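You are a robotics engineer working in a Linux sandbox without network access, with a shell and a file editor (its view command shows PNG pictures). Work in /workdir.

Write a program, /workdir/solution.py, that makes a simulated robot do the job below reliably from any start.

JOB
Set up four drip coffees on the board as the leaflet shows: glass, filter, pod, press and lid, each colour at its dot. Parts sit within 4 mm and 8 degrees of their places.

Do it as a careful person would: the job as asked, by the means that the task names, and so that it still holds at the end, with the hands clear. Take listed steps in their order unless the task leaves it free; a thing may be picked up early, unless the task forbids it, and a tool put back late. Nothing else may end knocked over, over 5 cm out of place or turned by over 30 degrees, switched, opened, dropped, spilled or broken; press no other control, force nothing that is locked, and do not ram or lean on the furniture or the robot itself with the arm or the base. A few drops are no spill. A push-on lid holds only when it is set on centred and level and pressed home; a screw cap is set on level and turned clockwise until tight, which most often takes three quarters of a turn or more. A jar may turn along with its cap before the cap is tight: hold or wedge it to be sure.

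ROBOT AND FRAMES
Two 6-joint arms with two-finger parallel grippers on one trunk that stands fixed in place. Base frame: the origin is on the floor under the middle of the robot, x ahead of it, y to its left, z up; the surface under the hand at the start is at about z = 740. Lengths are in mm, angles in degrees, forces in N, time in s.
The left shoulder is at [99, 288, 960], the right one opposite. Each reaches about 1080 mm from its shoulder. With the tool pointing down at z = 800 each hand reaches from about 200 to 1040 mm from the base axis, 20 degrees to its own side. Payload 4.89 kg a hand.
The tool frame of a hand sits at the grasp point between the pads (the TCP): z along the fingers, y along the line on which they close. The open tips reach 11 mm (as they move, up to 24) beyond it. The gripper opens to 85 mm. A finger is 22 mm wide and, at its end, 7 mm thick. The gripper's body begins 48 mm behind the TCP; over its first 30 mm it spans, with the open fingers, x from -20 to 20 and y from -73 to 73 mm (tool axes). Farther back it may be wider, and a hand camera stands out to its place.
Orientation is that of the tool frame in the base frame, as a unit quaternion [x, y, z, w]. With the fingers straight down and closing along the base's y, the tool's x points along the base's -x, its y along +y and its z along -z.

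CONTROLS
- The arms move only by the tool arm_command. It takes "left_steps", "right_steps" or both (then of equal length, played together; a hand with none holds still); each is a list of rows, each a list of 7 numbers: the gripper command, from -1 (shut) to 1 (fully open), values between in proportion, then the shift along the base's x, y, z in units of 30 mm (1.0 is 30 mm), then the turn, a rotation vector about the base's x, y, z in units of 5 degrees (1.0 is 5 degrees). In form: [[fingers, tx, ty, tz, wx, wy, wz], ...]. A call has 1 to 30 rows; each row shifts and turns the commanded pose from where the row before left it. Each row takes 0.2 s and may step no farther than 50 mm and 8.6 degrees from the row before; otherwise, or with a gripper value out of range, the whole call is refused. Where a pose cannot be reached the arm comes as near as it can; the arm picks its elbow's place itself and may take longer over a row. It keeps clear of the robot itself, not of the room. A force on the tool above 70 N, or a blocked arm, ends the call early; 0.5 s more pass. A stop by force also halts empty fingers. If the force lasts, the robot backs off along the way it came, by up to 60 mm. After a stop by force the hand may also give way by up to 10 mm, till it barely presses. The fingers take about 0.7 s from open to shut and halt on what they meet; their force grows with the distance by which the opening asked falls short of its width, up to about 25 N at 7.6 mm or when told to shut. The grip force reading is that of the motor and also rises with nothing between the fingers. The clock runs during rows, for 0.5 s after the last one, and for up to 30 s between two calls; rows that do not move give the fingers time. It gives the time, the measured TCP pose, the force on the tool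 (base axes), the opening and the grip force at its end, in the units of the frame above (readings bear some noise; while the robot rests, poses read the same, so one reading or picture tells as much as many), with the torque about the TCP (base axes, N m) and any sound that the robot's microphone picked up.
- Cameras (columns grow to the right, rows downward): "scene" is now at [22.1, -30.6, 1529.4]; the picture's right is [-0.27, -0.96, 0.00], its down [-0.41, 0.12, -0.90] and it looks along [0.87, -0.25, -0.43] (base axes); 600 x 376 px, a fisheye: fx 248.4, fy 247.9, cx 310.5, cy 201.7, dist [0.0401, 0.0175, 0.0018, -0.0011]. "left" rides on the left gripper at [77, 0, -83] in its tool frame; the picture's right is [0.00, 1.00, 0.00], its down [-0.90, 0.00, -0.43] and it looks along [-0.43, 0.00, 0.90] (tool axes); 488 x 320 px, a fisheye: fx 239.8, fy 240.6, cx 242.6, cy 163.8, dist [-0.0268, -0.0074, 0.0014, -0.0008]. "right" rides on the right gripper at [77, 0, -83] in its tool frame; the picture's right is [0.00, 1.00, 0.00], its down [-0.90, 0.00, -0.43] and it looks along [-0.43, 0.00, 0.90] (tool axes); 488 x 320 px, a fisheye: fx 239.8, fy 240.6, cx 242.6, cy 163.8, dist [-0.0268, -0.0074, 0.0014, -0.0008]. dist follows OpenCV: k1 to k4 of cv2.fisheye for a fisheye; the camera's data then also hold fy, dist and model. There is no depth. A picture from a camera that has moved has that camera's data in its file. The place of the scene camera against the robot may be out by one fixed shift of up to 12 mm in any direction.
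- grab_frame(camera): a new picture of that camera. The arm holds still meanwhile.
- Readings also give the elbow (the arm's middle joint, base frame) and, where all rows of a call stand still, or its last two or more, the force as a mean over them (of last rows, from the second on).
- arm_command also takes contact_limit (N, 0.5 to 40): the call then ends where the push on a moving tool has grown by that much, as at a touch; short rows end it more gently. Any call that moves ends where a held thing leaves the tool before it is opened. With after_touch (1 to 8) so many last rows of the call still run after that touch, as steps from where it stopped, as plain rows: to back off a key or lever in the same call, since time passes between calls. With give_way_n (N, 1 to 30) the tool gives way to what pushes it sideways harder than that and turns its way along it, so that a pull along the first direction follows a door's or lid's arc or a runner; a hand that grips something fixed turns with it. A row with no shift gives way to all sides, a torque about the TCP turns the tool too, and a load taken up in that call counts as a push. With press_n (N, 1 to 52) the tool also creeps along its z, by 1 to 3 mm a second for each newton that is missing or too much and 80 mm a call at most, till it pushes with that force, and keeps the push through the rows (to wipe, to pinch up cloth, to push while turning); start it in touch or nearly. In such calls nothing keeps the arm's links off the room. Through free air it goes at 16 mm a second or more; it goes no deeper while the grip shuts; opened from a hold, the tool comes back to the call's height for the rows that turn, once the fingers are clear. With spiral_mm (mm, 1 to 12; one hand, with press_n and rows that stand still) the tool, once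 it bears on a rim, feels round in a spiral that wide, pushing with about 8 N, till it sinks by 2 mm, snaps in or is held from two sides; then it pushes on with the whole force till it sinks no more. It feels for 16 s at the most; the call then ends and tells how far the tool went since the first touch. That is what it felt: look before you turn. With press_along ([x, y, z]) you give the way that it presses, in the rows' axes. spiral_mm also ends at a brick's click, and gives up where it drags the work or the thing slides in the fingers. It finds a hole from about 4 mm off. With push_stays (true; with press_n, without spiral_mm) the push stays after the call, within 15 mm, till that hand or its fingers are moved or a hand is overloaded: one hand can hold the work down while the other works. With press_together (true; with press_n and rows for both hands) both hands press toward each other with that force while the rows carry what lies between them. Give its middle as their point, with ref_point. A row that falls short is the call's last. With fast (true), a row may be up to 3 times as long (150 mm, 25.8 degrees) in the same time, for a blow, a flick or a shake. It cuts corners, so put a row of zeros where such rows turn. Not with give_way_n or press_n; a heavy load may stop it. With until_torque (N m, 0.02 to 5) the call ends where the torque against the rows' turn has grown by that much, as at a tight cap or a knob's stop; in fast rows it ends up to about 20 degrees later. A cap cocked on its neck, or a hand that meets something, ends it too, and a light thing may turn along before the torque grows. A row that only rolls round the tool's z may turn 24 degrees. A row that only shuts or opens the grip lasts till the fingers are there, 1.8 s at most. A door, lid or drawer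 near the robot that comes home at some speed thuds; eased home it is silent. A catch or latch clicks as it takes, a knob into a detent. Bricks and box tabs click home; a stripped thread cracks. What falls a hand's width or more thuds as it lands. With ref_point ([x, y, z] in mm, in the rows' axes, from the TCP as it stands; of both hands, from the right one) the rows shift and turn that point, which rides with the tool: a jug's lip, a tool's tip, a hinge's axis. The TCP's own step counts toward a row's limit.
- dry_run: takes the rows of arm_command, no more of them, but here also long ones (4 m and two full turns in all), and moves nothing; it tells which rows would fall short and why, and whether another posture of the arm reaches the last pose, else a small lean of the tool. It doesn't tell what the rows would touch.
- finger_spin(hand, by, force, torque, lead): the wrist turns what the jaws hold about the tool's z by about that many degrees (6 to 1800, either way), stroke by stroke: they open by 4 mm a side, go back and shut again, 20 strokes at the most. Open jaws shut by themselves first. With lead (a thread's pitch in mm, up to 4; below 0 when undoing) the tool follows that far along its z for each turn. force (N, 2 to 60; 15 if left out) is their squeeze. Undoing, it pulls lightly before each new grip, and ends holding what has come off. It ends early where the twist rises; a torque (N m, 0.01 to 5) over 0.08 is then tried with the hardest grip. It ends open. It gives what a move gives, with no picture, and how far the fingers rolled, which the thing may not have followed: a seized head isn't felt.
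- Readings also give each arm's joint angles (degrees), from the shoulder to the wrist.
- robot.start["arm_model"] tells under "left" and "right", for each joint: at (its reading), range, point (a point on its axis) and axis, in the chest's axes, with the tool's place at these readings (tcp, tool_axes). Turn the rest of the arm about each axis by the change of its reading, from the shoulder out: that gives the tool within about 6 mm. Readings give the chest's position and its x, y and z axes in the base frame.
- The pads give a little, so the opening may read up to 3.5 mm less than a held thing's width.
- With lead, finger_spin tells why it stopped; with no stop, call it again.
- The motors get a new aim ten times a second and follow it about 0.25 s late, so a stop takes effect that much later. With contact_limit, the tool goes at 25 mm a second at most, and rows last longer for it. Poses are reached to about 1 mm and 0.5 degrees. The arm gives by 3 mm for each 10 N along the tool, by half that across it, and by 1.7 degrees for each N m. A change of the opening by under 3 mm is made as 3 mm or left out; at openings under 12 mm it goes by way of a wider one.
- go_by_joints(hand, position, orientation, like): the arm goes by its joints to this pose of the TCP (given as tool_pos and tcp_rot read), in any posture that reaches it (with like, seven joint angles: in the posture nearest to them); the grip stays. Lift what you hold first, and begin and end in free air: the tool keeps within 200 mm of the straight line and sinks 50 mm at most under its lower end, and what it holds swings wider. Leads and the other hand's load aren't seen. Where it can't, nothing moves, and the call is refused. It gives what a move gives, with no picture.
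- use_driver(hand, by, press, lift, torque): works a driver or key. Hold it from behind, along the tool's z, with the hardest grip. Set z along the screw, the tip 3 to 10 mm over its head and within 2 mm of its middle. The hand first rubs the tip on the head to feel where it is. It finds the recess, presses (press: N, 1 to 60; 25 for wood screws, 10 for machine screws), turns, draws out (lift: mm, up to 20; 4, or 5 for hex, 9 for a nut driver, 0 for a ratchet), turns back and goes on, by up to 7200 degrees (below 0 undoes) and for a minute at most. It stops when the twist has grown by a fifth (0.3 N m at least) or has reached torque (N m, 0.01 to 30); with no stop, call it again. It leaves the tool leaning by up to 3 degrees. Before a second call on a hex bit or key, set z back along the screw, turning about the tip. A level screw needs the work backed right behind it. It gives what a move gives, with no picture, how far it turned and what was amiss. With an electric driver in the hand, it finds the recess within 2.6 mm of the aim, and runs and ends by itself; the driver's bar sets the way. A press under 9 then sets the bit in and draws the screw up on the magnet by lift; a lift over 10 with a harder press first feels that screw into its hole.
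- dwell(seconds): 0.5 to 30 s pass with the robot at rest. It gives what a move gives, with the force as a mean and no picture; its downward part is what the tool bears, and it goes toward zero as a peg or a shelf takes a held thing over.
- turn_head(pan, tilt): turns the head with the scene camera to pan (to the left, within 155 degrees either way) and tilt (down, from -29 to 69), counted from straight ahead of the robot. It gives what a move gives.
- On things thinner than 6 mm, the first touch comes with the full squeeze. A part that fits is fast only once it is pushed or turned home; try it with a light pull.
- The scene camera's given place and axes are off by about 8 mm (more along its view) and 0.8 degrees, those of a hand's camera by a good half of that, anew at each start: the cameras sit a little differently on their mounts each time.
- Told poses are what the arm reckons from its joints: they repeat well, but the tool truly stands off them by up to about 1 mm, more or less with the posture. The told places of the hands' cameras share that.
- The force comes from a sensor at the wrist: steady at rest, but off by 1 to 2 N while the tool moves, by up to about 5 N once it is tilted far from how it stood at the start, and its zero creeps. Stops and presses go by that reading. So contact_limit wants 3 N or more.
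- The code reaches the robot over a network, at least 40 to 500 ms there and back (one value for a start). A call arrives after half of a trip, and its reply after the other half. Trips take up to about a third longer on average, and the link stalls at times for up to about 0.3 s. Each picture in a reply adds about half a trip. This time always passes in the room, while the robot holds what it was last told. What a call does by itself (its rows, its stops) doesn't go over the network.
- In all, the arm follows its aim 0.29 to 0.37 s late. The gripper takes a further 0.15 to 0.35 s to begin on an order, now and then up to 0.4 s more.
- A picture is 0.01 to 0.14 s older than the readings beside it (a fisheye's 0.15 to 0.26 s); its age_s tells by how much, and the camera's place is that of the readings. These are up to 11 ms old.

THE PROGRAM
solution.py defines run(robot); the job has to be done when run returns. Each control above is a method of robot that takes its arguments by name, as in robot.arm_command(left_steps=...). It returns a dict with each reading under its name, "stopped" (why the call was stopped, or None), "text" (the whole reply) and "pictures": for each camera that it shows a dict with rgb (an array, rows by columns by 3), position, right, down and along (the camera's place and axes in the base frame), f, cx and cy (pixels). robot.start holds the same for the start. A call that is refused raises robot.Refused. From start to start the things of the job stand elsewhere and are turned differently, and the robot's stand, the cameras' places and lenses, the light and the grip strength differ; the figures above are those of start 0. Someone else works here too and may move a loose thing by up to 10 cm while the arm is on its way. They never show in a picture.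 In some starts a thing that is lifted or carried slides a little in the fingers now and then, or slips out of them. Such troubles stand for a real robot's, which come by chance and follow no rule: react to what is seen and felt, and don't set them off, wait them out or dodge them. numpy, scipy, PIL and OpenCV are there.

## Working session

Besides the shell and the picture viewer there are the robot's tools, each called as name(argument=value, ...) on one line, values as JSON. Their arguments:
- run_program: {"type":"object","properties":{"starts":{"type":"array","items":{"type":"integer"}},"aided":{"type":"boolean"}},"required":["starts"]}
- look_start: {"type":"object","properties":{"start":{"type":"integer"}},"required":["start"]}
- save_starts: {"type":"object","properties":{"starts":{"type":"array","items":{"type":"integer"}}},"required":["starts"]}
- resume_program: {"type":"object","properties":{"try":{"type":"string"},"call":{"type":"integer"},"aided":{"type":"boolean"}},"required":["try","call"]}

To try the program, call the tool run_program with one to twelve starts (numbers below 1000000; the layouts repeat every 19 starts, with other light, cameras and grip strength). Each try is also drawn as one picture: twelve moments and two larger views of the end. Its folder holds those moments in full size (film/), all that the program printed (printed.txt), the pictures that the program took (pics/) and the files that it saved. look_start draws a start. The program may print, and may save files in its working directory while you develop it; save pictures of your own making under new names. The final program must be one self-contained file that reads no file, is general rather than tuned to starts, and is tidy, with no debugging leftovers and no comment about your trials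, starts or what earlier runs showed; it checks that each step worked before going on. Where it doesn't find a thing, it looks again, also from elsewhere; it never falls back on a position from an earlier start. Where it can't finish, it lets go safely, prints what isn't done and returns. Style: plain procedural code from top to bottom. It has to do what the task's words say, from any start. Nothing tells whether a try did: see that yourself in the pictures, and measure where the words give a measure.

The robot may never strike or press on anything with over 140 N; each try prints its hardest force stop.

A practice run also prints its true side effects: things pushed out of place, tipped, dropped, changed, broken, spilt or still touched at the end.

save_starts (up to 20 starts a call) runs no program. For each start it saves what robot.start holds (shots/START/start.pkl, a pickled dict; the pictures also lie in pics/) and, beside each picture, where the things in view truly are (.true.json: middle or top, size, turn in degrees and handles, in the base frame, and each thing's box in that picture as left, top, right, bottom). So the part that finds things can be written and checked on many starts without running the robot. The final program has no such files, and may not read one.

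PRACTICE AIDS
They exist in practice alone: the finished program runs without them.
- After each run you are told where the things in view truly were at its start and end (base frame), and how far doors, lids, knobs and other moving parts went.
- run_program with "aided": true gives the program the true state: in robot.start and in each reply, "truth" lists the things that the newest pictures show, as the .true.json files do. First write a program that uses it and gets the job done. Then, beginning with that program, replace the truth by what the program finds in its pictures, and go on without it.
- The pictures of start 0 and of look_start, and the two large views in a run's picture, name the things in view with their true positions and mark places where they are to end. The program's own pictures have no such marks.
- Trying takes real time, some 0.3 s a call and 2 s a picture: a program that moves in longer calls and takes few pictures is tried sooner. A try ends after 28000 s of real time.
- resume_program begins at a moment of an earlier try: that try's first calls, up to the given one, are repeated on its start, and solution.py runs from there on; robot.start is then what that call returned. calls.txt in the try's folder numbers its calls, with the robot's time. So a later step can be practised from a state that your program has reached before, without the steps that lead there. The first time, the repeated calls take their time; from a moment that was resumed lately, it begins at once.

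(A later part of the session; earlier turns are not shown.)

```bash
cd /workdir && ls && wc -l src/*.py && cat src/e_parts.py
```

```text
__pycache__
dev
pics
runs
shots
solution.py
src
src_ctx4
src_v1
start0
view
   82 src/a_head.py
  116 src/b_motion.py
  150 src/c_pictures.py
  128 src/d_board.py
  430 src/e_parts.py
  241 src/f_plan.py
  400 src/g_job.py
 1547 total


# ---------------------------------------------------------------- finding the parts

LEAST_VOTES = {"glass": 0.25, "filter": 0.5, "pod": 0.5, "press": 0.3, "lid": 0.5}
# The circle (radius, height) on which an upright part shows its colour.
COLOUR_RINGS = {"glass": (15, 45), "filter": (22, 45), "pod": (18, 18.5), "press": (16, 3), "lid": (20, 10)}


def stands(part):
    return part["axis"][2] > 0.9


def least_match(part):
    return LEAST_MATCH[part["kind"] if stands(part) else "fallen"]


def bearings(radius, which, distance, spacing):
    """Angles (radians) of a circle's points, counted from the direction of the camera."""
    if which == "sides":
        angle = np.arccos(np.minimum(radius / distance, 1.0))
        return [angle, -angle]
    count = 2 * max(int(np.pi * radius / spacing), 4)
    angles = (np.arange(count) + 0.5) * 2 * np.pi / count - np.pi
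    return [a for a in angles if which == "all" or (which == "near") == (abs(a) < np.pi / 2)]


def in_sight(kind, radius, height, angle, distance, eye_height):
    """Whether the part's own core leaves this point of its outline in sight."""
    _, core, _, top = BODIES[kind][-1]
    if radius <= core + 1.0:
        return np.ones(np.broadcast(angle, distance).shape, bool)
    x, y = radius * np.cos(angle), radius * np.sin(angle)
    dx, dy = distance - x, -y
    below_top = (top - height) / max(eye_height - height, 1.0)
    share = np.clip(-(x * dx + y * dy) / (dx * dx + dy * dy + 1e-6), 0.0, below_top)
    return np.hypot(x + share * dx, y + share * dy) > core + 1.5


def edge_field(view, grid, z, look_for):
    """The sought edges on the plane z, as terms (constant, cosine, sine) of their direction, and where it is clear."""
    def slope(image, dx, dy):
        return cv2.Sobel(image, -1, dy, dx, ksize=3, scale=0.125 * (dx + dy))

    pixels = plane_pixels(view, grid, z)
    image = cv2.GaussianBlur(sample(view["log"], pixels), (0, 0), 0.8)
    if look_for == "step":
        gx, gy, add = slope(image, 1, 0), slope(image, 0, 1), np.ones(3, np.float32)
        xx, yy, xy = (gx * gx) @ add, (gy * gy) @ add, (gx * gy) @ add
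        terms = np.dstack([0 * xx, xx - yy, 2 * xy]) / (xx + yy + 2e-4)[..., None]
    else:
        grey = image @ np.float32(LINE_COLOURS["light line"])
        gx, gy = slope(grey, 1, 0), slope(grey, 0, 1)
        if look_for == "fall":
            terms = np.dstack([0 * gx, -gx, -gy]) / np.sqrt(gx * gx + gy * gy + 1e-4)[..., None]
        else:
            xx, yy, xy = slope(grey, 2, 0), slope(grey, 0, 2), slope(grey, 1, 1)
            size = np.sqrt(xx * xx + yy * yy + 2 * xy * xy + 0.5 * (gx * gx + gy * gy) + 1e-4)
            terms = -np.dstack([(xx + yy) / 2, (xx - yy) / 2, xy]) / size[..., None]
    return np.dstack([terms, np.ones_like(terms[..., 0])]) * is_clear(view, pixels)[..., None]


def clutter_vote(view, grid, z):
    """For each grid point: how much more detail shows close to it than around it, and the share in sight."""
    grey = cv2.GaussianBlur(view["log"].mean(2), (0, 0), 0.7)
    detail = cv2.GaussianBlur((grey - cv2.GaussianBlur(grey, (0, 0), 2.0)) ** 2, (0, 0), 1.5)
    pixels = plane_pixels(view, grid, z)
    clear = np.float32(is_clear(view, pixels))
    busy = clear * sample(detail / (detail + 2e-4), pixels)
    distance = np.hypot(*np.mgrid[-24:25, -24:25]) * (grid[1, 0, 0] - grid[0, 0, 0])
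    inner, outer = (np.float32(zone / zone.sum()) for zone in (distance < 22.0, abs(distance - 40.0) < 6.0))
    seen = cv2.filter2D(clear, -1, inner)
    around = cv2.filter2D(busy, -1, outer) / (cv2.filter2D(clear, -1, outer) + 0.01)
    return cv2.filter2D(busy, -1, inner) - seen * around, seen


def outline_votes(view, grid, foot):
    """For each kind and grid point: the summed fit of the edges to its outline, and the share in sight."""
    cell, votes = grid[1, 0, 0] - grid[0, 0, 0], {"clutter": clutter_vote(view, grid, foot + 3.0)}
    towards = view["origin"][:2].astype(np.float32) - grid
    distance = np.hypot(towards[..., 0], towards[..., 1]) + np.float32(1e-3)
    heading = np.arctan2(towards[..., 1], towards[..., 0])
    rows, columns = np.indices(distance.shape, np.float32)
    for kind in STEPS:
        fit, seen, count = np.zeros_like(distance), np.zeros_like(distance), 0
        for radius, height, which, look_for in (curve for curve in OUTLINES[kind] if curve[3] != "holes"):
            field, span = edge_field(view, grid, foot + height, look_for), np.float32(radius / cell)
            for angle in np.float32(bearings(radius, which, distance, 9.0)):
                c, s = np.cos(heading + angle), np.sin(heading + angle)
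                terms = cv2.remap(field, columns + span * s, rows + span * c, cv2.INTER_LINEAR)
                if look_for != "fall":
                    c, s = c * c - s * s, 2 * c * s
                shown = in_sight(kind, radius, height, angle, distance, float(view["origin"][2] - foot))
                fit += shown * (terms[..., 0] + terms[..., 1] * c + terms[..., 2] * s)
                seen += shown * terms[..., 3]
                count += 1
        votes[kind] = fit / count, seen / count
    return votes


def outline_scores(views, low, high, foot=TABLE_Z):
    """How well a part of each kind would match the views at each point of a grid; near views count most."""
    cell, border = 2.0, 44.0
    grid = ground_grid(np.subtract(low, border), np.add(high, border), cell)
    sums = {kind: np.zeros((2,) + grid.shape[:2], np.float32) for kind in STEPS + ("clutter",)}
    for view in views:
        first = np.maximum((view["origin"][:2] - 420.0 - grid[0, 0]) / cell, 0).astype(int)
        last = np.maximum((view["origin"][:2] + 420.0 - grid[0, 0]) / cell, 0).astype(int)
        window = np.s_[first[0]:last[0], first[1]:last[1]]
        if min(grid[window].shape[:2]) < 30:
            continue
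        slant = np.linalg.norm(grid[window] - view["origin"][:2], axis=2) / (view["origin"][2] - foot)
        for kind, vote in outline_votes(view, grid[window], foot).items():
            sums[kind][(slice(None),) + window] += np.array(vote) / (1 + slant ** 2)
    scores = {kind: fit / (seen + 0.15) for kind, (fit, seen) in sums.items()}
    scores["press"] = (scores["press"] + scores["clutter"]) / 2
    return grid, scores


def colours_at(views, points, most=3):
    """The colours of the points, from the nearest views in which they are clear."""
    colours = np.zeros((0, 3))
    for view in sorted(views, key=lambda v: np.linalg.norm(v["origin"] - points[0])):
        if len(colours) < most * len(points):
            pixels = project(view, points)
            colours = np.concatenate([colours, sample(view["rgb"], pixels)[is_clear(view, pixels)]])
    return colours


def colour_at(views, points):
    """Median hue (degrees), saturation and brightness of the points in the views, or None if none is in sight."""
    colours = colours_at(views, points)
    return cv2.cvtColor(np.float32([[np.median(colours, 0)]]), cv2.COLOR_RGB2HSV)[0, 0] if len(colours) else None


def hue_gap(hue, name):
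    return abs((hue - HUES[name] + 180) % 360 - 180)


def hue_name(hue):
    return min(HUES, key=lambda name: hue_gap(hue, name))


def shows_label(view, part, height):
    """Whether the part's face at this height has a dark middle, as the top of a pod has."""
    label, rim = (colour_at([view], part_circle(part["foot"], part["axis"], radius, height)) for radius in (9.0, 18.0))
    return label is not None and rim is not None and label[2] < 0.86 * rim[2]


def right_way_up(views, pod):
    """Whether the pod's face that is best in sight bears the label if it is the top, and none if it is the bottom."""
    views = nearest_views(views, pod["foot"])
    eyes = np.array([view["origin"] - middle(pod) for view in views])
    facings = eyes @ pod["axis"] / np.linalg.norm(eyes, axis=1)
    best = abs(facings).argmax()
    return shows_label(views[best], pod, 18.5 if facings[best] > 0 else 0.5) == (facings[best] > 0)


def part_colour(views, part):
    """The part's colour name ("plain" for kinds that have none), or None if its colours don't fit the kind."""
    kind = part["kind"]
    radius, height = COLOUR_RINGS[kind] if stands(part) else (17.0, SIDE_GRIPS[kind][0][0])
    body = colour_at(views, part_circle(part["foot"], part["axis"], radius, height))
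    if body is None:
        return None
    hue, saturation, _ = body
    if kind in ("filter", "lid"):
        return hue_name(hue) if saturation > 0.42 else None
    tinted = kind != "glass" and part["foot"][2] > TABLE_Z + SEATS["filter"]  # by the filter around it
    if kind == "pod":
        fits = saturation < 0.75 if tinted else hue_name(hue) == "yellow" and 0.12 < saturation < 0.58
        fits = fits and right_way_up(views, part)
    else:
        fits = saturation < 0.45 and not shows_label(views[0], part, height) if tinted else saturation < 0.33
    return "plain" if fits else None


def on_board(place, margin):
    offset = np.array(board_axes(world["board"])) @ (place - world["board"][:2]) - (BOARD_MIDDLE, 0.0)
    return (abs(offset) < np.add(BOARD_HALF, margin)).all()


def table_colour(views):
    """The table's colour in one camera's views, taken from around the board."""
    points = circles([world["board"][:2]], TABLE_Z, 240.0, 60)[0]
    return np.median(colours_at(views, points, len(views)), 0)


def table_share(views, place):
    """How much of the ground around a place looks like the table."""
    shares = []
    for view in nearest_views(views, place, 4):
        colours = colours_at([view], circles([place], TABLE_Z, 48.0, 24)[0])
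        ratios = np.log((colours + 20) / (arms[view["hand"]]["table"] + 20))
        shares += list((abs(ratios.mean(1)) < 0.25) & (abs(ratios[:, 0] - ratios[:, 2]) < 0.06))
    return np.mean(shares) if shares else 0.0


def nearest_views(views, place, count=3):
    """The views that have this place in sight from nearest by."""
    point = np.append(place[:2], TABLE_Z)[None]
    in_view = [view for view in views if is_clear(view, project(view, point))[0]] or views
    return sorted(in_view, key=lambda view: np.linalg.norm(view["origin"][:2] - place[:2]))[:count]


def best_match(views, kind, foot, axis, reach, cell):
    """The best match of such a part on a level grid around this foot, and the foot that gives it."""
    steps = np.arange(-reach, reach + cell / 2, cell)
    feet = foot + np.array([(x, y, 0.0) for x in steps for y in steps])
    scores = match(views, kind, feet, axis)
    return scores.max(), feet[scores.argmax()]


def standing_parts(views):
    """The parts that seem to stand on the table, the clearest first."""
    low, high = TABLE_AREA
    grid, scores = outline_scores(views, low, high)
    candidates = []
    for kind, least in LEAST_VOTES.items():
        for votes, place in peaks(scores[kind], grid, 20.0, least)[:40]:
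            if (place >= low).all() and (place <= high).all() and not on_board(place, 15.0):
                colour = part_colour(views, dict(kind=kind, foot=np.append(place, TABLE_Z), axis=UP))
                votes *= min(1.0, table_share(views, place) + 0.3) if kind in ("glass", "press") else 1.0
                if colour and votes > least:
                    score, foot = best_match(nearest_views(views, place), kind, np.append(place, TABLE_Z), UP, 3.0, 1.0)
                    if score > LEAST_MATCH[kind]:
                        candidates.append(dict(kind=kind, colour=colour, foot=foot, axis=UP, score=(score + votes) / 2))
    parts = []
    for part in sorted(candidates, key=lambda p: -p["score"]):
        if all(np.linalg.norm(part["foot"] - p["foot"]) > BODIES[part["kind"]][0][1] + BODIES[p["kind"]][0][1] - 10.0
               for p in parts):
            parts.append(part)
    return parts


def upright_curves(kind, distance, eye_height):
    """An upright part's outline for an eye at this distance from its axis and this height over its foot.

    Each curve is (look_for, rows of radius, height and angle, whether it runs along the axis).
    """
    for radius, height, which, look_for in OUTLINES[kind]:
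        if which != "sides" or distance > 1.3 * radius:
            steps = (-4.0, -2.0, 0.0, 2.0, 4.0) if which == "sides" else (0.0,)
            spots = np.array([(radius, height + step, angle) for angle in bearings(radius, which, distance, 2.0)
                              for step in steps])
            yield look_for, spots[in_sight(kind, radius, height, spots[:, 2], distance, eye_height)], False


def fallen_curves(kind, distance, eye_height):
    """The same for a part that lies any way: the rims and the sides of its cones, as far as it doesn't hide them."""
    rims, sides = [], []
    for low, high, bottom, top in BODIES[kind]:
        for radius, height in ((low, bottom), (high, top)):
            rims += [(radius, height, angle) for angle in bearings(radius, "all", distance, 3.0)]
        slope = (high - low) / (top - bottom)
        touch = np.arccos(np.clip((low + slope * (eye_height - bottom)) / distance, -1.0, 1.0))
        sides += [(low + slope * step, bottom + step, angle) for step in np.arange(2.0, top - bottom - 1.0, 2.0)
                  for angle in (touch, -touch) if touch > 0.3]
    for spots, lengthwise in ((rims, False), (sides, True)):
        spots = np.reshape(spots, (-1, 3))
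        points = np.column_stack([spots[:, 0] * np.cos(spots[:, 2]), spots[:, 0] * np.sin(spots[:, 2]), spots[:, 1]])
        ways = (distance, 0.0, eye_height) - points
        rays = points + np.arange(0.8, 80.0, 0.8)[:, None, None] * ways / np.linalg.norm(ways, axis=1)[:, None]
        radii, heights = np.hypot(rays[..., 0], rays[..., 1]), rays[..., 2]
        hidden = [(heights > bottom) & (heights < top) & (radii < np.interp(heights, (bottom, top), (low, high)) - 0.3)
                  for low, high, bottom, top in BODIES[kind]]
        yield "step", spots[~np.any(hidden, (0, 1))], lengthwise


def outline_template(view, kind, foot, axis):
    """The part's outline as this view sees it: a list of (offsets from the foot, tangents, look_for)."""
    eye = view["origin"] - foot
    towards = eye - (eye @ axis) * axis
    distance = np.linalg.norm(towards) + 1e-6
    template = []
    for look_for, spots, lengthwise in (upright_curves if axis[2] > 0.9 else fallen_curves)(kind, distance, eye @ axis):
        if len(spots):
            out = np.outer(np.cos(spots[:, 2]), towards) + np.outer(np.sin(spots[:, 2]), np.cross(axis, towards))
            out /= distance
            tangents = np.tile(axis, (len(out), 1)) if lengthwise else np.cross(axis, out)
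            template.append((spots[:, :1] * out + np.outer(spots[:, 1], axis), tangents, look_for))
    return template


def match(views, kind, feet, axis):
    """How well the views show such a part at each of these nearby feet: about 0 if not at all, 1 at best."""
    centre, fit, seen = feet.mean(0), 0.0, 0.0
    for view in views:
        edges = [(offsets + side * np.cross(tangents, axis), tangents)
                 for offsets, tangents, look_for in outline_template(view, kind, centre, axis)
                 for side in {"light line": (-0.9, 0.9), "holes": ()}.get(look_for, (0.0,))]
        offsets, tangents = map(np.concatenate, zip(*edges))
        along = project(view, centre + offsets + 0.5 * tangents) - project(view, centre + offsets)
        angle = 2 * np.arctan2(along[:, 1], along[:, 0])
        pixels = project(view, feet[:, None] + offsets)
        clear, found = is_clear(view, pixels), sample(view["edges"], pixels)
        fit += (clear * (found[..., 0] * np.cos(angle) + found[..., 1] * np.sin(angle))).sum(1)
        seen += clear.sum(1)
    return fit / np.maximum(seen, 30.0 * len(views))


def fit_part(views, kind, foot, axis, spread, reaches, frame=np.eye(3)):
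    """Fit a part's foot and axis to the views; gives them and how well it then matches.

    spread tells how far it may be off: shifts along and turns about the columns of frame (0 holds one fixed).
    """
    spread = np.array(spread, float)
    free = np.eye(6)[spread > 0] * spread
    pivot = (GRIPS[kind]["tips"] + GRIPS[kind]["inset"]) * axis
    templates = [(view, *curve) for view in views for curve in outline_template(view, kind, foot, axis)]

    def placed(v):
        change = v @ free
        turn = Rotation.from_rotvec(frame @ change[3:], degrees=True).as_matrix()
        return foot + frame @ change[:3] + pivot - turn @ pivot, turn

    def curves(v):
        at, turn = placed(v)
        return [(view, at + offsets @ turn.T, tangents @ turn.T, edge) for view, offsets, tangents, edge in templates]

    at, turn = placed(fit_curves(curves, np.zeros(len(free)), lambda v: 2.0 * v, reaches)[0])
    return at, turn @ axis, match(views, kind, at[None], turn @ axis)[0]


def sight(view, part, reach):
    """Where a view shows the part's foot, within reach of where it should be; None if it isn't there."""
    kind, axis = part["kind"], part["axis"]
    score, foot = best_match([view], kind, part["foot"], axis, reach, 1.0)
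    if stands(part):
        foot, _, score = fit_part([view], kind, foot, axis, (3, 3, 0, 0, 0, 0), (3, 3, 2))
    else:  # one view can confirm a fallen part's place, but not better it
        foot = part["foot"]
    return foot if score > least_match(part) else None


def part_circle(foot, axis, radius, height, count=20):
    """Points of a circle around a part's axis."""
    frame = Rotation.align_vectors([axis], [UP])[0].as_matrix()
    return foot + circles([(0.0, 0.0)], height, radius, count)[0] @ frame.T


def blocks_of(parts):
    """Corners of convex blocks that enclose these parts."""
    return [np.concatenate([part_circle(part["foot"], part["axis"], 1.02 * radius, height)
                            for radius, height in ((low, bottom), (high, top))])
            for part in parts for low, high, bottom, top in BODIES[part["kind"]]]


# ---------------------------------------------------------------- finding parts that have fallen

def tilted(tilt, heading=0.0):
    """An axis that leans from upright towards a heading."""
    return about_z(heading) @ (np.sin(np.radians(tilt)), 0.0, np.cos(np.radians(tilt)))


def half_length(kind):
    return BODIES[kind][-1][3] / 2


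def middle(part):
    return part["foot"] + half_length(part["kind"]) * part["axis"]


def resting_foot(kind, place, axis, floor=TABLE_Z):
    """The foot of a part that rests on a floor with this axis and with its middle over this place."""
    depth = max(radius * np.hypot(*axis[:2]) - height * axis[2]
               for low, high, bottom, top in BODIES[kind] for radius, height in ((low, bottom), (high, top)))
    return np.append(place - half_length(kind) * axis[:2], floor + depth)


def known_parts():
    return world["loose"] + sum(world["stacks"], [])


def detail_map(views):
    """A grid over the table, and how much fine detail the views show on it apart from the known parts."""
    grid = ground_grid(*TABLE_AREA, 2.0)
    blocks = blocks_of(known_parts())
    total, count = np.zeros((2,) + grid.shape[:2], np.float32)
    for view in views:
        image = cv2.GaussianBlur(view["log"], (0, 0), 1.0)
        detail = ((image - cv2.GaussianBlur(image, (0, 0), 2.5)) ** 2).sum(2)
        pixels = plane_pixels(view, grid, TABLE_Z + 20.0)
        slant = np.linalg.norm(grid - view["origin"][:2], axis=2) / (view["origin"][2] - TABLE_Z)
        weight = is_clear(without(view, blocks, 3), pixels) / (1 + slant ** 2) ** 2
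        total += weight * sample(cv2.GaussianBlur(detail / (detail + 0.0016), (0, 0), 1.0), pixels)
        count += weight
    return grid, total / (count + 0.02)


def changed_places(views):
    """Places at which the views show something new that is no known part, the most striking first."""
    grid, detail = detail_map(views)
    gain = np.maximum(detail - cv2.dilate(world["background"], np.ones((3, 3), np.uint8)), 0.0)
    return [place for _, place in peaks(cv2.GaussianBlur(gain, (0, 0), 9.0), grid, 36.0, 0.05)[:10]]


def ways_of_lying(views, kind, place, floor):
    """Fits of a part of this kind near a place, in each of the ways that it can rest on this floor."""
    for tilt in (0.0, *RESTS[kind]):
        axes = [tilted(tilt, heading) for heading in range(0, 360, 10 if 0.0 < tilt < 180.0 else 360)]
        rough = [(*best_match(views, kind, resting_foot(kind, place, axis, floor), axis, 36.0, 3.0), axis)
                 for axis in axes]
        for _, foot, axis in sorted(rough, key=lambda fit: -fit[0])[:4]:
            foot, axis, score = fit_part(views, kind, foot, axis, (3, 3, 0, 0, 0, 5), (4, 3, 2))
            yield dict(kind=kind, foot=foot, axis=axis, score=score)


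def ways_of_leaning(views, part):
    """Fits near this one of a part that may lean on something; they have to match clearly better to count."""
    kind, place = part["kind"], middle(part)[:2]
    starts = [(part["foot"], part["axis"])]
    for heading in range(0, 360, 60):
        axis = Rotation.from_rotvec(24.0 * tilted(90.0, heading), degrees=True).apply(part["axis"])
        starts.append((best_match(views, kind, resting_foot(kind, place, axis), axis, 16.0, 2.0)[1], axis))
    for foot, axis in starts:
        foot, axis, score = fit_part(views, kind, foot, axis, (4, 4, 4, 6, 6, 6), (9, 6, 4, 3, 2))
        if foot[2] > resting_foot(kind, place, axis)[2] - 2.0:
            yield dict(kind=kind, foot=foot, axis=axis, score=score - 0.12)


def identify(views, kinds, place):
    """The part of one of these kinds that best explains what the views show near a place, or None."""
    views = [without(view, blocks_of(known_parts())) for view in views]
    floors = {TABLE_Z + BOARD_TOP * on_board(place, margin) for margin in (-10.0, 10.0)}
    fits = [fit for kind in kinds for floor in floors for fit in ways_of_lying(views, kind, place, floor)]
    fits = sorted((fit for fit in fits if part_colour(views, fit)), key=lambda fit: -fit["score"])
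    fits += [fit for rough in fits[:2] for fit in ways_of_leaning(views, rough) if part_colour(views, fit)]
    best = max(fits, key=lambda fit: fit["score"], default=None)
    return dict(best, colour=part_colour(views, best)) if best and best["score"] > 0.33 else None
```

```bash
cd /workdir && cat src/g_job.py; cat dev/build.sh
```

```text
# ---------------------------------------------------------------- looking over the table

def other_hand(hand):
    return "left" if hand == "right" else "right"


def park(robot, hand):
    point = np.array([380.0, 520.0 * HANDS[hand], TABLE_Z + 300.0])
    return np.linalg.norm(arms[hand]["at"] - point) < 6.0 or travel(robot, hand, point, tool_axes(0.0))


def look_from(robot, x, y, lean):
    """A view by each hand, from places that mirror each other."""
    move(robot, {hand: camera_pose((x, y * side, TABLE_Z + 315.0), 0.0, lean) for hand, side in HANDS.items()})
    return [look(robot, hand) for hand in HANDS]


def find_board(robot):
    """Find the board and calibrate both cameras on it; gives the views taken, or None."""
    views, score = [], 0.0
    for x, y in ((500.0, 170.0), (660.0, 170.0), (580.0, 330.0), (720.0, 150.0), (400.0, 150.0)):
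        views += look_from(robot, x, y, 0.0)
        score, board = max([spot_board(view) for view in views[-2:]] + ([(score, board)] if score else []),
                           key=lambda spot: spot[0])
        if score > 0.72 and len(views) > 2:
            break
    if score < 0.55:
        return None
    world["board"], world["leaflet"], boards = board, board + (200.0, 0.0, 0.0), []
    ahead, along = board_axes(board)
    for hand, side in HANDS.items():
        park(robot, other_hand(hand))
        target = np.append(board[:2] + 50.0 * side * along - 25.0 * ahead, TABLE_Z + 190.0)
        for yaws in ((-100.0, 50.0), (-60.0, 10.0)):
            for yaw in side * np.array(yaws):
                travel(robot, hand, *camera_pose(target - 100.0 * tool_axes(yaw) @ CAMERA_ALONG, yaw, 0.0))
                views.append(look(robot, hand))
            fitted, arms[hand]["mount"], quality = fit_mount([view for view in views if view["hand"] == hand], board)
            if quality > 0.45:
                break
        else:
            return None
        boards.append(fitted)
    world["board"] = np.mean(boards, 0)
    views = [prepared(view) for view in views]
    for hand in HANDS:
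        arms[hand]["table"] = table_colour([view for view in views if view["hand"] == hand])
    hues = [colour_at(views, circles([dot], TABLE_Z + BOARD_TOP, 4.0, 12)[0])[0] for dot in dot_centres(world["board"])]
    world["colours"] = min(itertools.permutations(HUES), key=lambda names: sum(map(hue_gap, hues, names)))
    return views


def wanted(part):
    """Whether the set still lacks a part of this kind and colour, and no known part is in its place."""
    alike = sum((p["kind"], p["colour"]) == (part["kind"], part["colour"]) for p in known_parts())
    apart = all(np.linalg.norm(middle(p) - middle(part)) > 25.0 for p in world["loose"])
    return apart and alike < (4 if part["colour"] == "plain" else 1)


def lacking():
    return [kind for kind in STEPS if sum(part["kind"] == kind for part in known_parts()) < 4]


def forget(part):
    world["loose"] = [other for other in world["loose"] if other is not part]


def look_over(robot, shift=0.0):
    """Views of the whole table."""
    far = min(780.0, world["board"][0] + 70.0)
    for hand in HANDS:
        arms[hand]["asked"] = 85.0
        park(robot, hand)
    places = ((500.0, 460.0, -5.0), (660.0, 460.0, 0.0), (far, 460.0, 12.0),
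              (far, 170.0, 12.0), (660.0, 170.0, 0.0), (500.0, 170.0, -5.0))
    return [view for x, y, lean in places for view in look_from(robot, x - 0.5 * shift, y + shift, lean)]


def look_closely(robot, point, slant):
    """Views of a point from close by and from different sides."""
    views = []
    for hand, at, axes in viewpoints(point, slant):
        arms[hand]["asked"] = 85.0
        park(robot, other_hand(hand))
        travel(robot, hand, at, axes)
        views.append(look(robot, hand))
    return views


def examine(robot, part):
    """Go and see how a part really lies, and list it as loose if it is there; tells whether it is."""
    world["loose"].append(part)
    views = look_closely(robot, middle(part), 17.5)
    forget(part)
    seen = identify(views, [part["kind"]], middle(part)[:2]) if views else None
    if seen and seen["score"] > LEAST_MATCH[seen["kind"]] and wanted(seen):
        world["loose"].append(seen)
        return True
    return False


def find_lacking(robot, views, places):
    """Search these places, and those where parts seem to stand, for the parts that are lacking."""
    for place in places + [part["foot"][:2] for part in standing_parts(views) if wanted(part)][:6]:
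        if lacking() and all(np.linalg.norm(middle(part)[:2] - place) > 20.0 for part in world["loose"]):
            part = identify(nearest_views(views, place), lacking(), place)
            if part and wanted(part):
                examine(robot, part)


def still_there(views, part):
    near = nearest_views(views, part["foot"])
    return best_match(near, part["kind"], part["foot"], part["axis"], 2.0, 1.0)[0] > least_match(part)


def first_survey(robot, close_views):
    """Find the leaflet and the parts, and keep how the table looks without the parts."""
    views = look_over(robot)
    world["leaflet"] = find_leaflet(views, world["board"])
    for part in standing_parts(views + close_views):
        if wanted(part):
            world["loose"].append(part)
    world["background"] = detail_map(views)[1]
    corners = [part["foot"] for part in world["loose"][:16]] + list(board_marks(world["board"]))
    world["area"] = Delaunay(np.array(corners)[:, :2])
    if lacking():
        find_lacking(robot, views + look_over(robot, 110.0), [])


def survey(robot):
    """Look over the table again: keep the parts that are still in their places, and search for the others."""
    views = look_over(robot)
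    world["loose"] = [part for part in world["loose"] if still_there(views, part)]
    for slot, stack in enumerate(world["stacks"]):
        outer = [part for part in stack if part["kind"] not in ("pod", "press")]
        if outer and not still_there(views, outer[-1]):
            inspect(robot, slot)
    if lacking():
        find_lacking(robot, views, changed_places(views))
    if lacking():
        find_lacking(robot, look_over(robot, 110.0), changed_places(views))


def fit_seat(views, part):
    """Fit a part that should sit at its seat, but may sit higher and askew; gives its foot, its axis and the match."""
    kind, seat = part["kind"], part["foot"]
    fits = []
    for extra in np.linspace(0.0, ENTRIES[kind] - SEATS[kind], 4):
        foot = best_match(views, kind, seat + extra * UP, UP, 10.0, 2.0)[1]
        fits.append(fit_part(views, kind, foot, UP, (3, 3, 3, 4, 4, 0), (6, 4, 3, 2)))
    foot, axis, score = fit_part(views, kind, seat, UP, (3, 3, 0, 0, 0, 0), (4, 3, 2))
    askew = max(fits, key=lambda fit: fit[2])
    return askew if askew[2] > score + 0.1 else (foot, axis, score)


def inspect(robot, slot):
    """Look closely at a ring: what sits well stays on its stack, what sits askew counts as loose, the rest is gone."""
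    stack = world["stacks"][slot]
    views = look_closely(robot, middle(stack[-1]), 5.0)
    while stack:
        part = stack.pop()
        foot, axis, score = fit_seat(views, part)
        seen = dict(part, foot=foot, axis=axis)
        if score > LEAST_MATCH[part["kind"]] and part_colour(views, seen) == part["colour"]:
            if part["kind"] == "pod" or np.linalg.norm(foot - part["foot"]) < 4.0 and axis[2] > 0.993:
                stack.append(part)
            else:
                world["loose"].append(seen)
            return


# ---------------------------------------------------------------- taking and putting

def holding(robot, hand):
    """Whether anything stays between the fingers when they are shut."""
    set_fingers(robot, hand, 0.0)
    return arms[hand]["opening"] > 5.0


def take(robot, hand, part, axes, offset, width, come):
    """Check that the part is still there, and grip it with the TCP at this offset from its foot.

    Gives the load, which is the part with its foot and axis in the tool's frame, or None.
    """
    arm = arms[hand]
    arm["asked"] = come
    park(robot, other_hand(hand))
    if not travel(robot, hand, within_reach(hand, part["foot"] + offset + 75.0 * UP, axes), axes):
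        world["bumps"].append((part["foot"] + offset, axes[:, 1]))
        return None
    forget(part)
    foot = sight(look(robot, hand), part, 7.0)
    if foot is None:
        return None
    move(robot, {hand: (within_reach(hand, foot + offset + 70.0 * UP, axes), axes)})
    for _ in range(3):
        if foot is None:
            break
        if not feel_to(robot, hand, foot + offset, axes):
            world["bumps"].append((foot + offset, axes[:, 1]))
            break
        part["foot"] = foot
        foot = sight(look(robot, hand), part, 6.0)
        if foot is not None and np.linalg.norm(foot - part["foot"]) < 2.5:
            if holding(robot, hand) and abs(arm["opening"] - width) < 4.0:
                foot, axis = np.array([foot - arm["at"], part["axis"]]) @ arm["axes"] * (1, 0, 1)
                return dict(part, foot=foot, axis=axis / np.linalg.norm(axis))
            set_fingers(robot, hand, come)
            break
    rise(robot, hand, 60.0)
    return None


def held(hand, load):
    """The load as a part in the base frame."""
    arm = arms[hand]
    return dict(load, foot=arm["at"] + arm["axes"] @ load["foot"], axis=arm["axes"] @ load["axis"])


def check_load(view, load):
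    """See whether the part has slid up or down, or else shifted or swung in the fingers, and note how it lies now."""
    part, axes = held(view["hand"], load), view["axes"]
    kind, foot, axis = part["kind"], part["foot"], part["axis"]
    frame = np.column_stack([np.cross(axes[:, 1], UP), axes[:, 1], UP])
    feet = foot - np.outer(np.arange(-10.0, 20.0), UP)
    slid, _, score = fit_part([view], kind, feet[match([view], kind, feet, axis).argmax()], axis,
                              (0, 1, 3, 0, 0, 0), (3, 3, 2), frame)
    shifted, swung, free_score = fit_part([view], kind, slid, axis, (3, 1, 3, 0, 4, 0), (6, 4, 3, 2), frame)
    if free_score > max(score + 0.08, LEAST_MATCH[kind]):
        foot, axis = shifted, swung
    elif score > LEAST_MATCH[kind]:
        foot = slid if abs(slid[2] - foot[2]) > 2.0 else np.append(slid[:2], foot[2])
    load["foot"], load["axis"] = (foot - view["tool"]) @ axes, axis @ axes


def find_target(view, load, slot):
    """Where the held part has to go, as this view shows it; None if that place isn't recognised."""
    stack = world["stacks"][slot]
    view = without(view, blocks_of([held(view["hand"], load)]), 4)
    if len(stack) >= 2:  # into the filter, on the side of its play that is nearer to the ring's middle
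        foot = sight(view, stack[1], 4.0)
        return None if foot is None else 0.65 * foot[:2] + 0.35 * ring_centres(world["board"])[slot]
    view = without(view, blocks_of(part for part in sum(world["stacks"], []) if part["kind"] == "filter"))
    board, quality = fit_board([view], world["board"])
    return ring_centres(board)[slot] if quality > 0.42 else None


def lower(robot, hand, load, axes, place, start, end):
    """Bring the load's foot over a place, and down from one height towards another till it touches."""
    point = np.append(place, start) - axes @ load["foot"]
    if not travel(robot, hand, point, axes, load):
        return False
    point = point + np.append(place - held(hand, load)["foot"][:2], -2.0)
    move(robot, {hand: (point, axes)})
    feel_to(robot, hand, point - (start - end) * UP, axes, 4.0, 2.0)
    return True


def upright(axes, load):
    """The tool's axes nearest to these with which the load stands upright."""
    return Rotation.from_rotvec(np.cross(axes @ load["axis"], UP)).as_matrix() @ axes


def let_go(robot, hand, opening, lift=0.0):
    if lift:
        rise(robot, hand, lift)
    set_fingers(robot, hand, opening)
    rise(robot, hand, 70.0)
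    set_fingers(robot, hand, 85.0)


def sink(robot, hand):
    """Go straight down till the load touches."""
    point, axes = arms[hand]["aim"]
    feel_to(robot, hand, np.append(point[:2], TABLE_Z + 20.0), axes, 4.0)


def set_down(robot, hand, load, choices):
    """Set the held part down by the first of these choices (axes, place of its middle) that the hand gets to."""
    for axes, place in choices:
        foot = resting_foot(load["kind"], place, axes @ load["axis"])
        if lower(robot, hand, load, axes, foot[:2], foot[2] + 20.0, foot[2] - 8.0):
            break
        world["bumps"].append((foot - axes @ load["foot"], axes[:, 1]))
        if not holding(robot, hand):
            return None
    else:
        sink(robot, hand)
    part = held(hand, load)
    let_go(robot, hand, min(arms[hand]["opening"] + 15.0, 85.0))
    return part


def put(robot, hand, load, axes, slot):
    """Carry the held part to its ring and set it in; gives it as it should now stand, or None."""
    kind = load["kind"]
    entry, rest = TABLE_Z + ENTRIES[kind], TABLE_Z + release_height(kind)
    for attempt in range(3):
        point = np.append(ring_centres(world["board"])[slot], entry) - axes @ load["foot"]
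        back = (max(travel_height(hand, point, axes, load) - point[2], 45.0) + 10.0 * attempt) / axes[2, 2]
        if travel(robot, hand, point + back * axes[:, 2], axes, load):
            view = look(robot, hand)
            check_load(view, load)
            place = find_target(view, load, slot)
            if place is not None and lower(robot, hand, load, upright(axes, load), place, entry + 15.0, rest - 5.0):
                placed = dict(load, foot=np.append(place, TABLE_Z + SEATS[kind]), axis=UP)
                if arms[hand]["opening"] < 5.0:
                    let_go(robot, hand, 0.0)
                    return placed
                if held(hand, load)["foot"][2] - rest < (3.5 if attempt < 2 else 10.0):
                    let_go(robot, hand, GRIPS[kind]["leave"], 1.5 if kind == "pod" else 0.0)
                    return placed
        if not holding(robot, hand):
            break
    return None


def carry_out(robot, carry):
    """Take a part, set it in at its ring and see that it sits there; tells whether it does."""
    hand, part, slot = carry["hand"], carry["part"], carry["slot"]
    kind, grip, stack = part["kind"], GRIPS[part["kind"]], world["stacks"][slot]
    load = take(robot, hand, part, carry["take"], hold_point(kind, 0.0, carry["take"]), grip["width"], grip["come"])
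    if load is None:
        return False
    placed = put(robot, hand, load, carry["put"], slot)
    if placed is None:
        if holding(robot, hand):
            set_down(robot, hand, load, [(upright(carry["take"], load), part["foot"][:2])])
        return False
    stack.append(placed)
    view = look(robot, hand)
    foot = sight(view, placed, 6.0)
    if foot is None or np.linalg.norm(foot - placed["foot"]) > 4.0 or part_colour([view], placed) != part["colour"]:
        inspect(robot, slot)
    return len(stack) > STEPS.index(kind)


def turn_over(robot, turn):
    """Take a part, set it down as planned and see how it then lies; tells whether it is found there."""
    hand, part, width = turn["hand"], turn["part"], turn["width"]
    load = take(robot, hand, part, turn["take"], turn["offset"], width, min(width + turn["spare"], 85.0))
    if load is None:
        return False
    part = set_down(robot, hand, load, [(turn["put"], turn["place"]), (turn["take"], middle(part)[:2])])
    return part is not None and examine(robot, part)


# ---------------------------------------------------------------- the job

def advance(robot, kind):
    """Set one part of this kind in its place, or else make one ready for that; tells whether it went as planned."""
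    carry = next_carry(kind, [slot for slot, stack in enumerate(world["stacks"]) if len(stack) == STEPS.index(kind)])
    if carry:
        return carry_out(robot, carry)
    turn = next_turn(kind)
    return bool(turn) and turn_over(robot, turn)


def steps_left():
    return STEPS[min(len(stack) for stack in world["stacks"]):]


def do_job(robot):
    views = find_board(robot)
    if views is None:
        print("The board was not found.")
        return
    first_survey(robot, views[-4:])
    setbacks = 0
    for _ in range(MOST_ROUNDS):
        went_well = advance(robot, steps_left()[0])
        if not went_well or not steps_left():
            survey(robot)
        setbacks += not went_well
        if not steps_left() or setbacks == MOST_SETBACKS:
            break
    for hand in HANDS:
        park(robot, hand)


def run(robot):
    world.update(loose=[], stacks=[[], [], [], []], bumps=[])
    arms.update({hand: {"mount": np.zeros(6), "asked": 85.0} for hand in HANDS})
    note(robot.start)
    for arm in arms.values():
        arm["aim"] = arm["at"], arm["axes"]
    try:
        do_job(robot)
    except robot.Refused as refusal:
        print("A call was refused:", refusal)
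        for hand, arm in arms.items():
            if arm["asked"] == 0.0:
                arm["aim"] = arm["at"], arm["axes"]
                sink(robot, hand)
                let_go(robot, hand, min(arm["opening"] + 15.0, 85.0))
    for slot, stack in enumerate(world["stacks"]):
        if len(stack) < len(STEPS):
            print(f"Not done at ring {slot + 1} from the right:", ", ".join(STEPS[len(stack):]))
#!/bin/bash
cd /workdir; cat src/*.py > solution.py
if [ "$1" != final ]; then cat dev/tracer.py >> solution.py; fi
if [ "$1" = drop ]; then cat dev/drop.py >> solution.py; fi
if [ "$1" = mess ]; then python3 - >> solution.py <<'F'
s=open('/workdir/src/f_plan.py').read(); b=s[s.index('def best_turn'):s.index('def next_turn')]
print(open('/workdir/dev/mess.py').read().replace('@@BEST_TURN@@',b))
F
fi
python3 -m py_compile solution.py && wc -l solution.py
```

```bash
cd /workdir && cat src/a_head.py src/b_motion.py; cat dev/t_lab.py
```

```text
"""Set up four drip coffees: glasses, filters, pods, presses and lids, in the leaflet's order.

Lengths are in mm and angles in degrees, in the robot's base frame, unless noted.
"""
import itertools

import cv2
import numpy as np
from scipy.ndimage import gaussian_filter1d, maximum_filter
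from scipy.optimize import least_squares, linear_sum_assignment
from scipy.spatial import Delaunay
from scipy.spatial.transform import Rotation, Slerp

HANDS = {"left": 1, "right": -1}
UP = np.array([0.0, 0.0, 1.0])
TABLE_Z, TABLE_AREA = 740.0, ((380.0, -750.0), (1150.0, 750.0))
CAMERA_AT = np.array([77.0, 0.0, -83.0])
CAMERA_ALONG = np.array([-0.43, 0.0, 0.90])
SHOULDER = np.array([60.0, 420.0, 960.0])
WRIST_BEHIND, WRIST_ASIDE, WRIST_LINK = 242.0, 134.0, 100.0
MOST_STRETCH, MOST_ROLL = 805.0, 166.0

BOARD_TOP, BOARD_MIDDLE, BOARD_HALF = 18.5, -8.0, (58.0, 203.0)
RING_PITCH, RING_RADIUS, RING_TOP = 98.0, 32.45, 30.0
DOT_AHEAD, DOT_RADIUS = 52.1, 10.4
LEAFLET_HALF, LEAFLET_RIDGE, LEAFLET_LEAN = 207.0, 133.0, 25.0

MOST_ROUNDS, MOST_SETBACKS = 80, 12
STEPS = ("glass", "filter", "pod", "press", "lid")
HUES = {"red": 355.0, "yellow": 42.0, "green": 140.0, "blue": 218.0}

# Each part is round. Its body is made of cones (lower radius, upper radius, bottom, top), the widest first.
BODIES = {
    "glass": [(27.5, 29.8, 0.0, 85.4)],
    "filter": [(40.6, 40.6, 7.0, 8.3), (26.0, 26.0, 0.0, 7.0), (28.0, 28.0, 8.3, 62.7)],
    "pod": [(23.6, 23.6, 0.0, 19.0)],
    "press": [(24.3, 24.3, 0.0, 5.0), (5.8, 5.8, 20.0, 34.3)],
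    "lid": [(29.7, 29.7, 7.0, 9.5), (24.2, 24.2, 0.0, 7.0), (7.4, 7.4, 14.0, 28.4)],
}
# Seen upright from above, its outline is made of (radius, height, points of that circle, kind of edge).
OUTLINES = {
    "glass": [(28.9, 85.4, "all", "light line"), (27.5, 1.5, "near", "fall")]
             + [(27.5 + 0.03 * z, z, "sides", "fall") for z in (10.0, 20.0, 30.0, 40.0, 50.0, 60.0)],
    "filter": [(40.55, 8.3, "all", "step"), (28.05, 62.7, "far", "step"), (26.95, 62.9, "near", "step")]
              + [(28.0, z, "sides", "step") for z in (30.0, 40.0, 50.0)],
    "pod": [(12.7, 19.3, "all", "step"), (5.5, 19.1, "all", "step"), (24.0, 4.0, "near", "step"),
            (22.8, 18.0, "far", "step")],
    "press": [(24.25, 5.0, "all", "step"), (4.95, 34.3, "all", "step"), (5.8, 27.0, "sides", "step"),
              (19.25, 5.0, "all", "holes"), (12.8, 5.0, "all", "holes")],
    "lid": [(29.7, 9.0, "all", "step"), (7.5, 14.5, "near", "step"), (7.3, 28.3, "far", "step"),
            (7.5, 21.0, "sides", "step")],
}
# How well a picture has to match that outline, or that of any fallen part, for the part to count as seen.
LEAST_MATCH = {"glass": 0.42, "filter": 0.55, "pod": 0.5, "press": 0.4, "lid": 0.55, "fallen": 0.4}
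# The tilts at which it can come to rest after a fall.
RESTS = {"glass": (88.4, 180.0), "filter": (103.0, 180.0), "pod": (90.0, 180.0), "press": (122.0,), "lid": (138.5,)}
# Heights of its foot over the table: where it meets the rim of the part below, and where it comes to rest.
ENTRIES = {"glass": 30.0, "filter": 103.3, "pod": 158.0, "press": 158.0, "lid": 158.0}
SEATS = {"glass": 18.1, "filter": 96.1, "pod": 105.0, "press": 123.1, "lid": 151.5}
# How it is held: the width there, the height of the fingertips over its foot, how far from the tips
# its axis crosses the pads, the openings to come with and to let go with, and the most the hand may lean.
GRIPS = {
    "glass": dict(width=59.2, tips=52.0, inset=15.0, come=82.0, leave=74.0, lean=36),
    "filter": dict(width=55.8, tips=30.0, inset=15.0, come=78.0, leave=70.0, lean=36),
    "pod": dict(width=48.3, tips=7.0, inset=4.0, come=68.0, leave=60.0, lean=24),
    "press": dict(width=11.9, tips=19.0, inset=6.5, come=40.0, leave=19.0, lean=18),
    "lid": dict(width=15.0, tips=14.0, inset=6.0, come=42.0, leave=30.0, lean=30),
}
# A fallen part is held across its axis: the height over its foot and the width there,
# for a hand that comes from its top and for one that comes from its foot.
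SIDE_GRIPS = {
    "glass": ((55.0, 58.5), (30.0, 57.0)),
    "filter": ((40.0, 55.8), (7.6, 81.2)),
    "pod": ((10.0, 47.5), (3.5, 47.8)),
    "press": ((2.5, 48.5), (2.5, 48.5)),
    "lid": ((8.0, 59.4), (8.0, 59.4)),
}
# The greatest tilt from which it settles upright when it is let go on the table.
SAFE_TILTS = {"glass": 8.0, "filter": 18.0, "pod": 45.0, "press": 50.0, "lid": 54.0}

arms = {}
world = {}


# ---------------------------------------------------------------- moving the arms

def about_z(angle):
    return Rotation.from_euler("z", angle, degrees=True).as_matrix()


def tool_axes(yaw, lean=0.0):
    """Fingers down and jaws level; the camera trails the heading yaw, the tips lean towards it."""
    return about_z(yaw) @ Rotation.from_euler("y", 180.0 - lean, degrees=True).as_matrix()


def tip_reach(opening):
    """How far the fingertips stand beyond the TCP at this opening."""
    return np.sqrt(57.15 ** 2 - (opening / 2 - 5.0) ** 2) - 32.0


def posture(hand, points, axes):
    """For tool poses: the arm's heading, its stretch, its last joint's roll and the places of its wrist's joints."""
    side = HANDS[hand]
    shoulder = SHOULDER * (1, side, 1)
    wrist = points - WRIST_BEHIND * axes[..., 2] - shoulder
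    aside = np.arcsin(WRIST_ASIDE / np.maximum(np.hypot(wrist[..., 0], wrist[..., 1]), WRIST_ASIDE))
    heading = np.arctan2(wrist[..., 1], wrist[..., 0]) + side * aside
    across = np.stack([-np.sin(heading), np.cos(heading), 0 * heading], -1)
    link = np.cross(axes[..., 2], across)
    link /= np.linalg.norm(link, axis=-1, keepdims=True)
    joints = np.stack([wrist - WRIST_LINK * link + share * side * WRIST_ASIDE * across for share in (0, 0.5, 1)], -2)
    roll = np.arctan2(-(axes[..., 1] * link).sum(-1), -(axes[..., 0] * link).sum(-1))
    return np.degrees(heading), np.linalg.norm(joints[..., 2, :], axis=-1), np.degrees(roll), joints + shoulder


def within_reach(hand, points, axes, most=MOST_STRETCH):
    """The points, drawn in towards the shoulder where the arm is too short for them."""
    heading, stretch, _, _ = posture(hand, points, axes)
    inwards = -np.stack([np.cos(np.radians(heading)), np.sin(np.radians(heading)), 0 * heading], -1)
    return points + inwards * 1.1 * np.maximum(stretch - most, 0.0)[..., None]


def wound_yaw(hand, point, axes):
    """The tool's yaw, counted the way round that the last joint can take."""
    heading, _, roll, _ = posture(hand, point, axes)
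    return heading + roll + (np.degrees(np.arctan2(-axes[0, 1], axes[1, 1])) - heading - roll + 180) % 360 - 180


def route(hand, point, axes, step):
    """Poses from the arm's present aim, itself included, to this pose: straight, as far as the arm reaches."""
    def poses(shares):
        frames = about_z(np.interp(shares, (0, 1), yaws)[:, None]) @ Slerp((0, 1), tilts)(shares).as_matrix()
        return within_reach(hand, start + np.outer(shares, point - start), frames, most), frames

    start, start_axes = arms[hand]["aim"]
    most = max(posture(hand, start, start_axes)[1], posture(hand, point, axes)[1], MOST_STRETCH)
    yaws = wound_yaw(hand, start, start_axes), wound_yaw(hand, point, axes)
    tilts = Rotation.from_matrix([about_z(-yaws[0]) @ start_axes, about_z(-yaws[1]) @ axes])
    turn = abs(yaws[1] - yaws[0]) + np.degrees((tilts[0].inv() * tilts[1]).magnitude())
    length = 100.0 * np.linalg.norm(np.diff(poses(np.linspace(0.0, 1.0, 101))[0], axis=0), axis=1).max()
    return poses(np.linspace(0.0, 1.0, int(max(length / step, turn / 8.0)) + 2))


def rows_to(hand, point, axes, step):
    points, frames = route(hand, point, axes, step)
    turns = Rotation.from_matrix(frames[1:] @ frames[:-1].transpose(0, 2, 1)).as_rotvec(degrees=True)
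    fingers = np.full(len(turns), arms[hand]["asked"] / 42.5 - 1.0)
    return np.column_stack([fingers, np.diff(points, axis=0) / 30.0, turns / 5.0]).tolist()


def note(reply):
    """Keep the readings of a reply."""
    for hand, arm in arms.items():
        arm["at"] = np.array(reply[hand + "_tool_pos"], float)
        arm["axes"] = Rotation.from_quat(reply[hand + "_tcp_rot"]).as_matrix()
        arm["opening"] = float(reply[hand + "_opening"])


def move(robot, goals, step=45.0, **options):
    """Go straight to goals, {hand: (point, axes)}; tells whether the hands got there without a stop."""
    rows = {hand: rows_to(hand, *goal, step) for hand, goal in goals.items()}
    length = max(len(r) for r in rows.values())
    for r in rows.values():
        r += [[r[0][0]] + [0.0] * 6] * (length - len(r))
    for first in range(0, length, 30):
        reply = robot.arm_command(**{hand + "_steps": r[first:first + 30] for hand, r in rows.items()}, **options)
        note(reply)
        if reply["stopped"]:
            break
    arrived = True
    for hand, (point, axes) in goals.items():
        arm = arms[hand]
        there = np.linalg.norm(arm["at"] - point) < 6.0 and np.trace(axes.T @ arm["axes"]) > 2.997
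        there = there and not reply["stopped"]
        arm["aim"] = (point, axes) if there else (arm["at"], arm["axes"])
        arrived = arrived and there
    return arrived


def rise(robot, hand, by):
    point, axes = arms[hand]["aim"]
    return move(robot, {hand: (within_reach(hand, point + by * UP, axes), axes)}, step=20.0)


def feel_to(robot, hand, point, axes, limit=6.0, step=5.0):
    """Go slowly to a pose, but stop at a touch; tells whether the hand got there untouched."""
    return move(robot, {hand: (point, axes)}, step=step, contact_limit=limit)


def set_fingers(robot, hand, opening):
    arms[hand]["asked"] = opening
    note(robot.arm_command(**{hand + "_steps": [[opening / 42.5 - 1.0] + [0.0] * 6]}))


def camera_pose(place, yaw, lean):
    """The tool pose that puts the hand's camera at place."""
    axes = tool_axes(yaw, lean)
    return np.asarray(place, float) - axes @ CAMERA_AT, axes
exec(open('/workdir/dev/common.py').read())
import collections
R=collections.defaultdict(list)
def feats(v,foot,h):
    out=[]
    for r in (9.0,18.0):
        c=colours_at([v],part_circle(foot,UP,r,h))
        if not len(c): return None
        out.append(np.median(c,0))
    l,b=out
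    hsv=cv2.cvtColor(np.float32([[b]]),cv2.COLOR_RGB2HSV)[0,0]
    return [l.max()/b.max(),l[1]/b[1],(l[1]/l[0])/(b[1]/b[0]),l.sum()/b.sum(),hsv[1],hsv[2]]
for f in sorted(glob.glob('runs/01[234]*/v*.pkl'))+sorted(glob.glob('runs/009*/v*.pkl')):
    D=pickle.load(open(f,'rb'))
    if D['caller']!='carry_out': continue
    p=D['loc'].get('placed')
    if not isinstance(p,dict) or p['kind'] not in('pod','press','filter'): continue
    D=load_view(f); v=D['view']; col=world['colours'][D['loc']['slot']]
    for hyp in ('pod','press'):
        q=dict(p,kind=hyp,foot=np.append(p['foot'][:2],TABLE_Z+SEATS[hyp]))
        x=feats(v,q['foot'],COLOUR_RINGS[hyp][1])
        if x:
            ft=best_match([v],hyp,q['foot'],UP,6.0,1.0)[1]; s=fit_part([v],hyp,ft,UP,(3,3,0,0,0,0),(3,3,2))[2]
            R[p['kind'],hyp,col].append(x+[s])
pickle.dump(dict(R),open('/tmp/lab.pkl','wb'))
print('is  hyp  colour  n | Vratio Gratio chroma sumratio sat V score')
for k in sorted(R):
    a=np.array(R[k]); print('%-6s %-5s %-6s'%k,len(a),' | '.join('%.2f %.2f %.2f'%tuple(np.percentile(a[:,i],(0,50,100))) for i in (0,1,2,4,6)))
```

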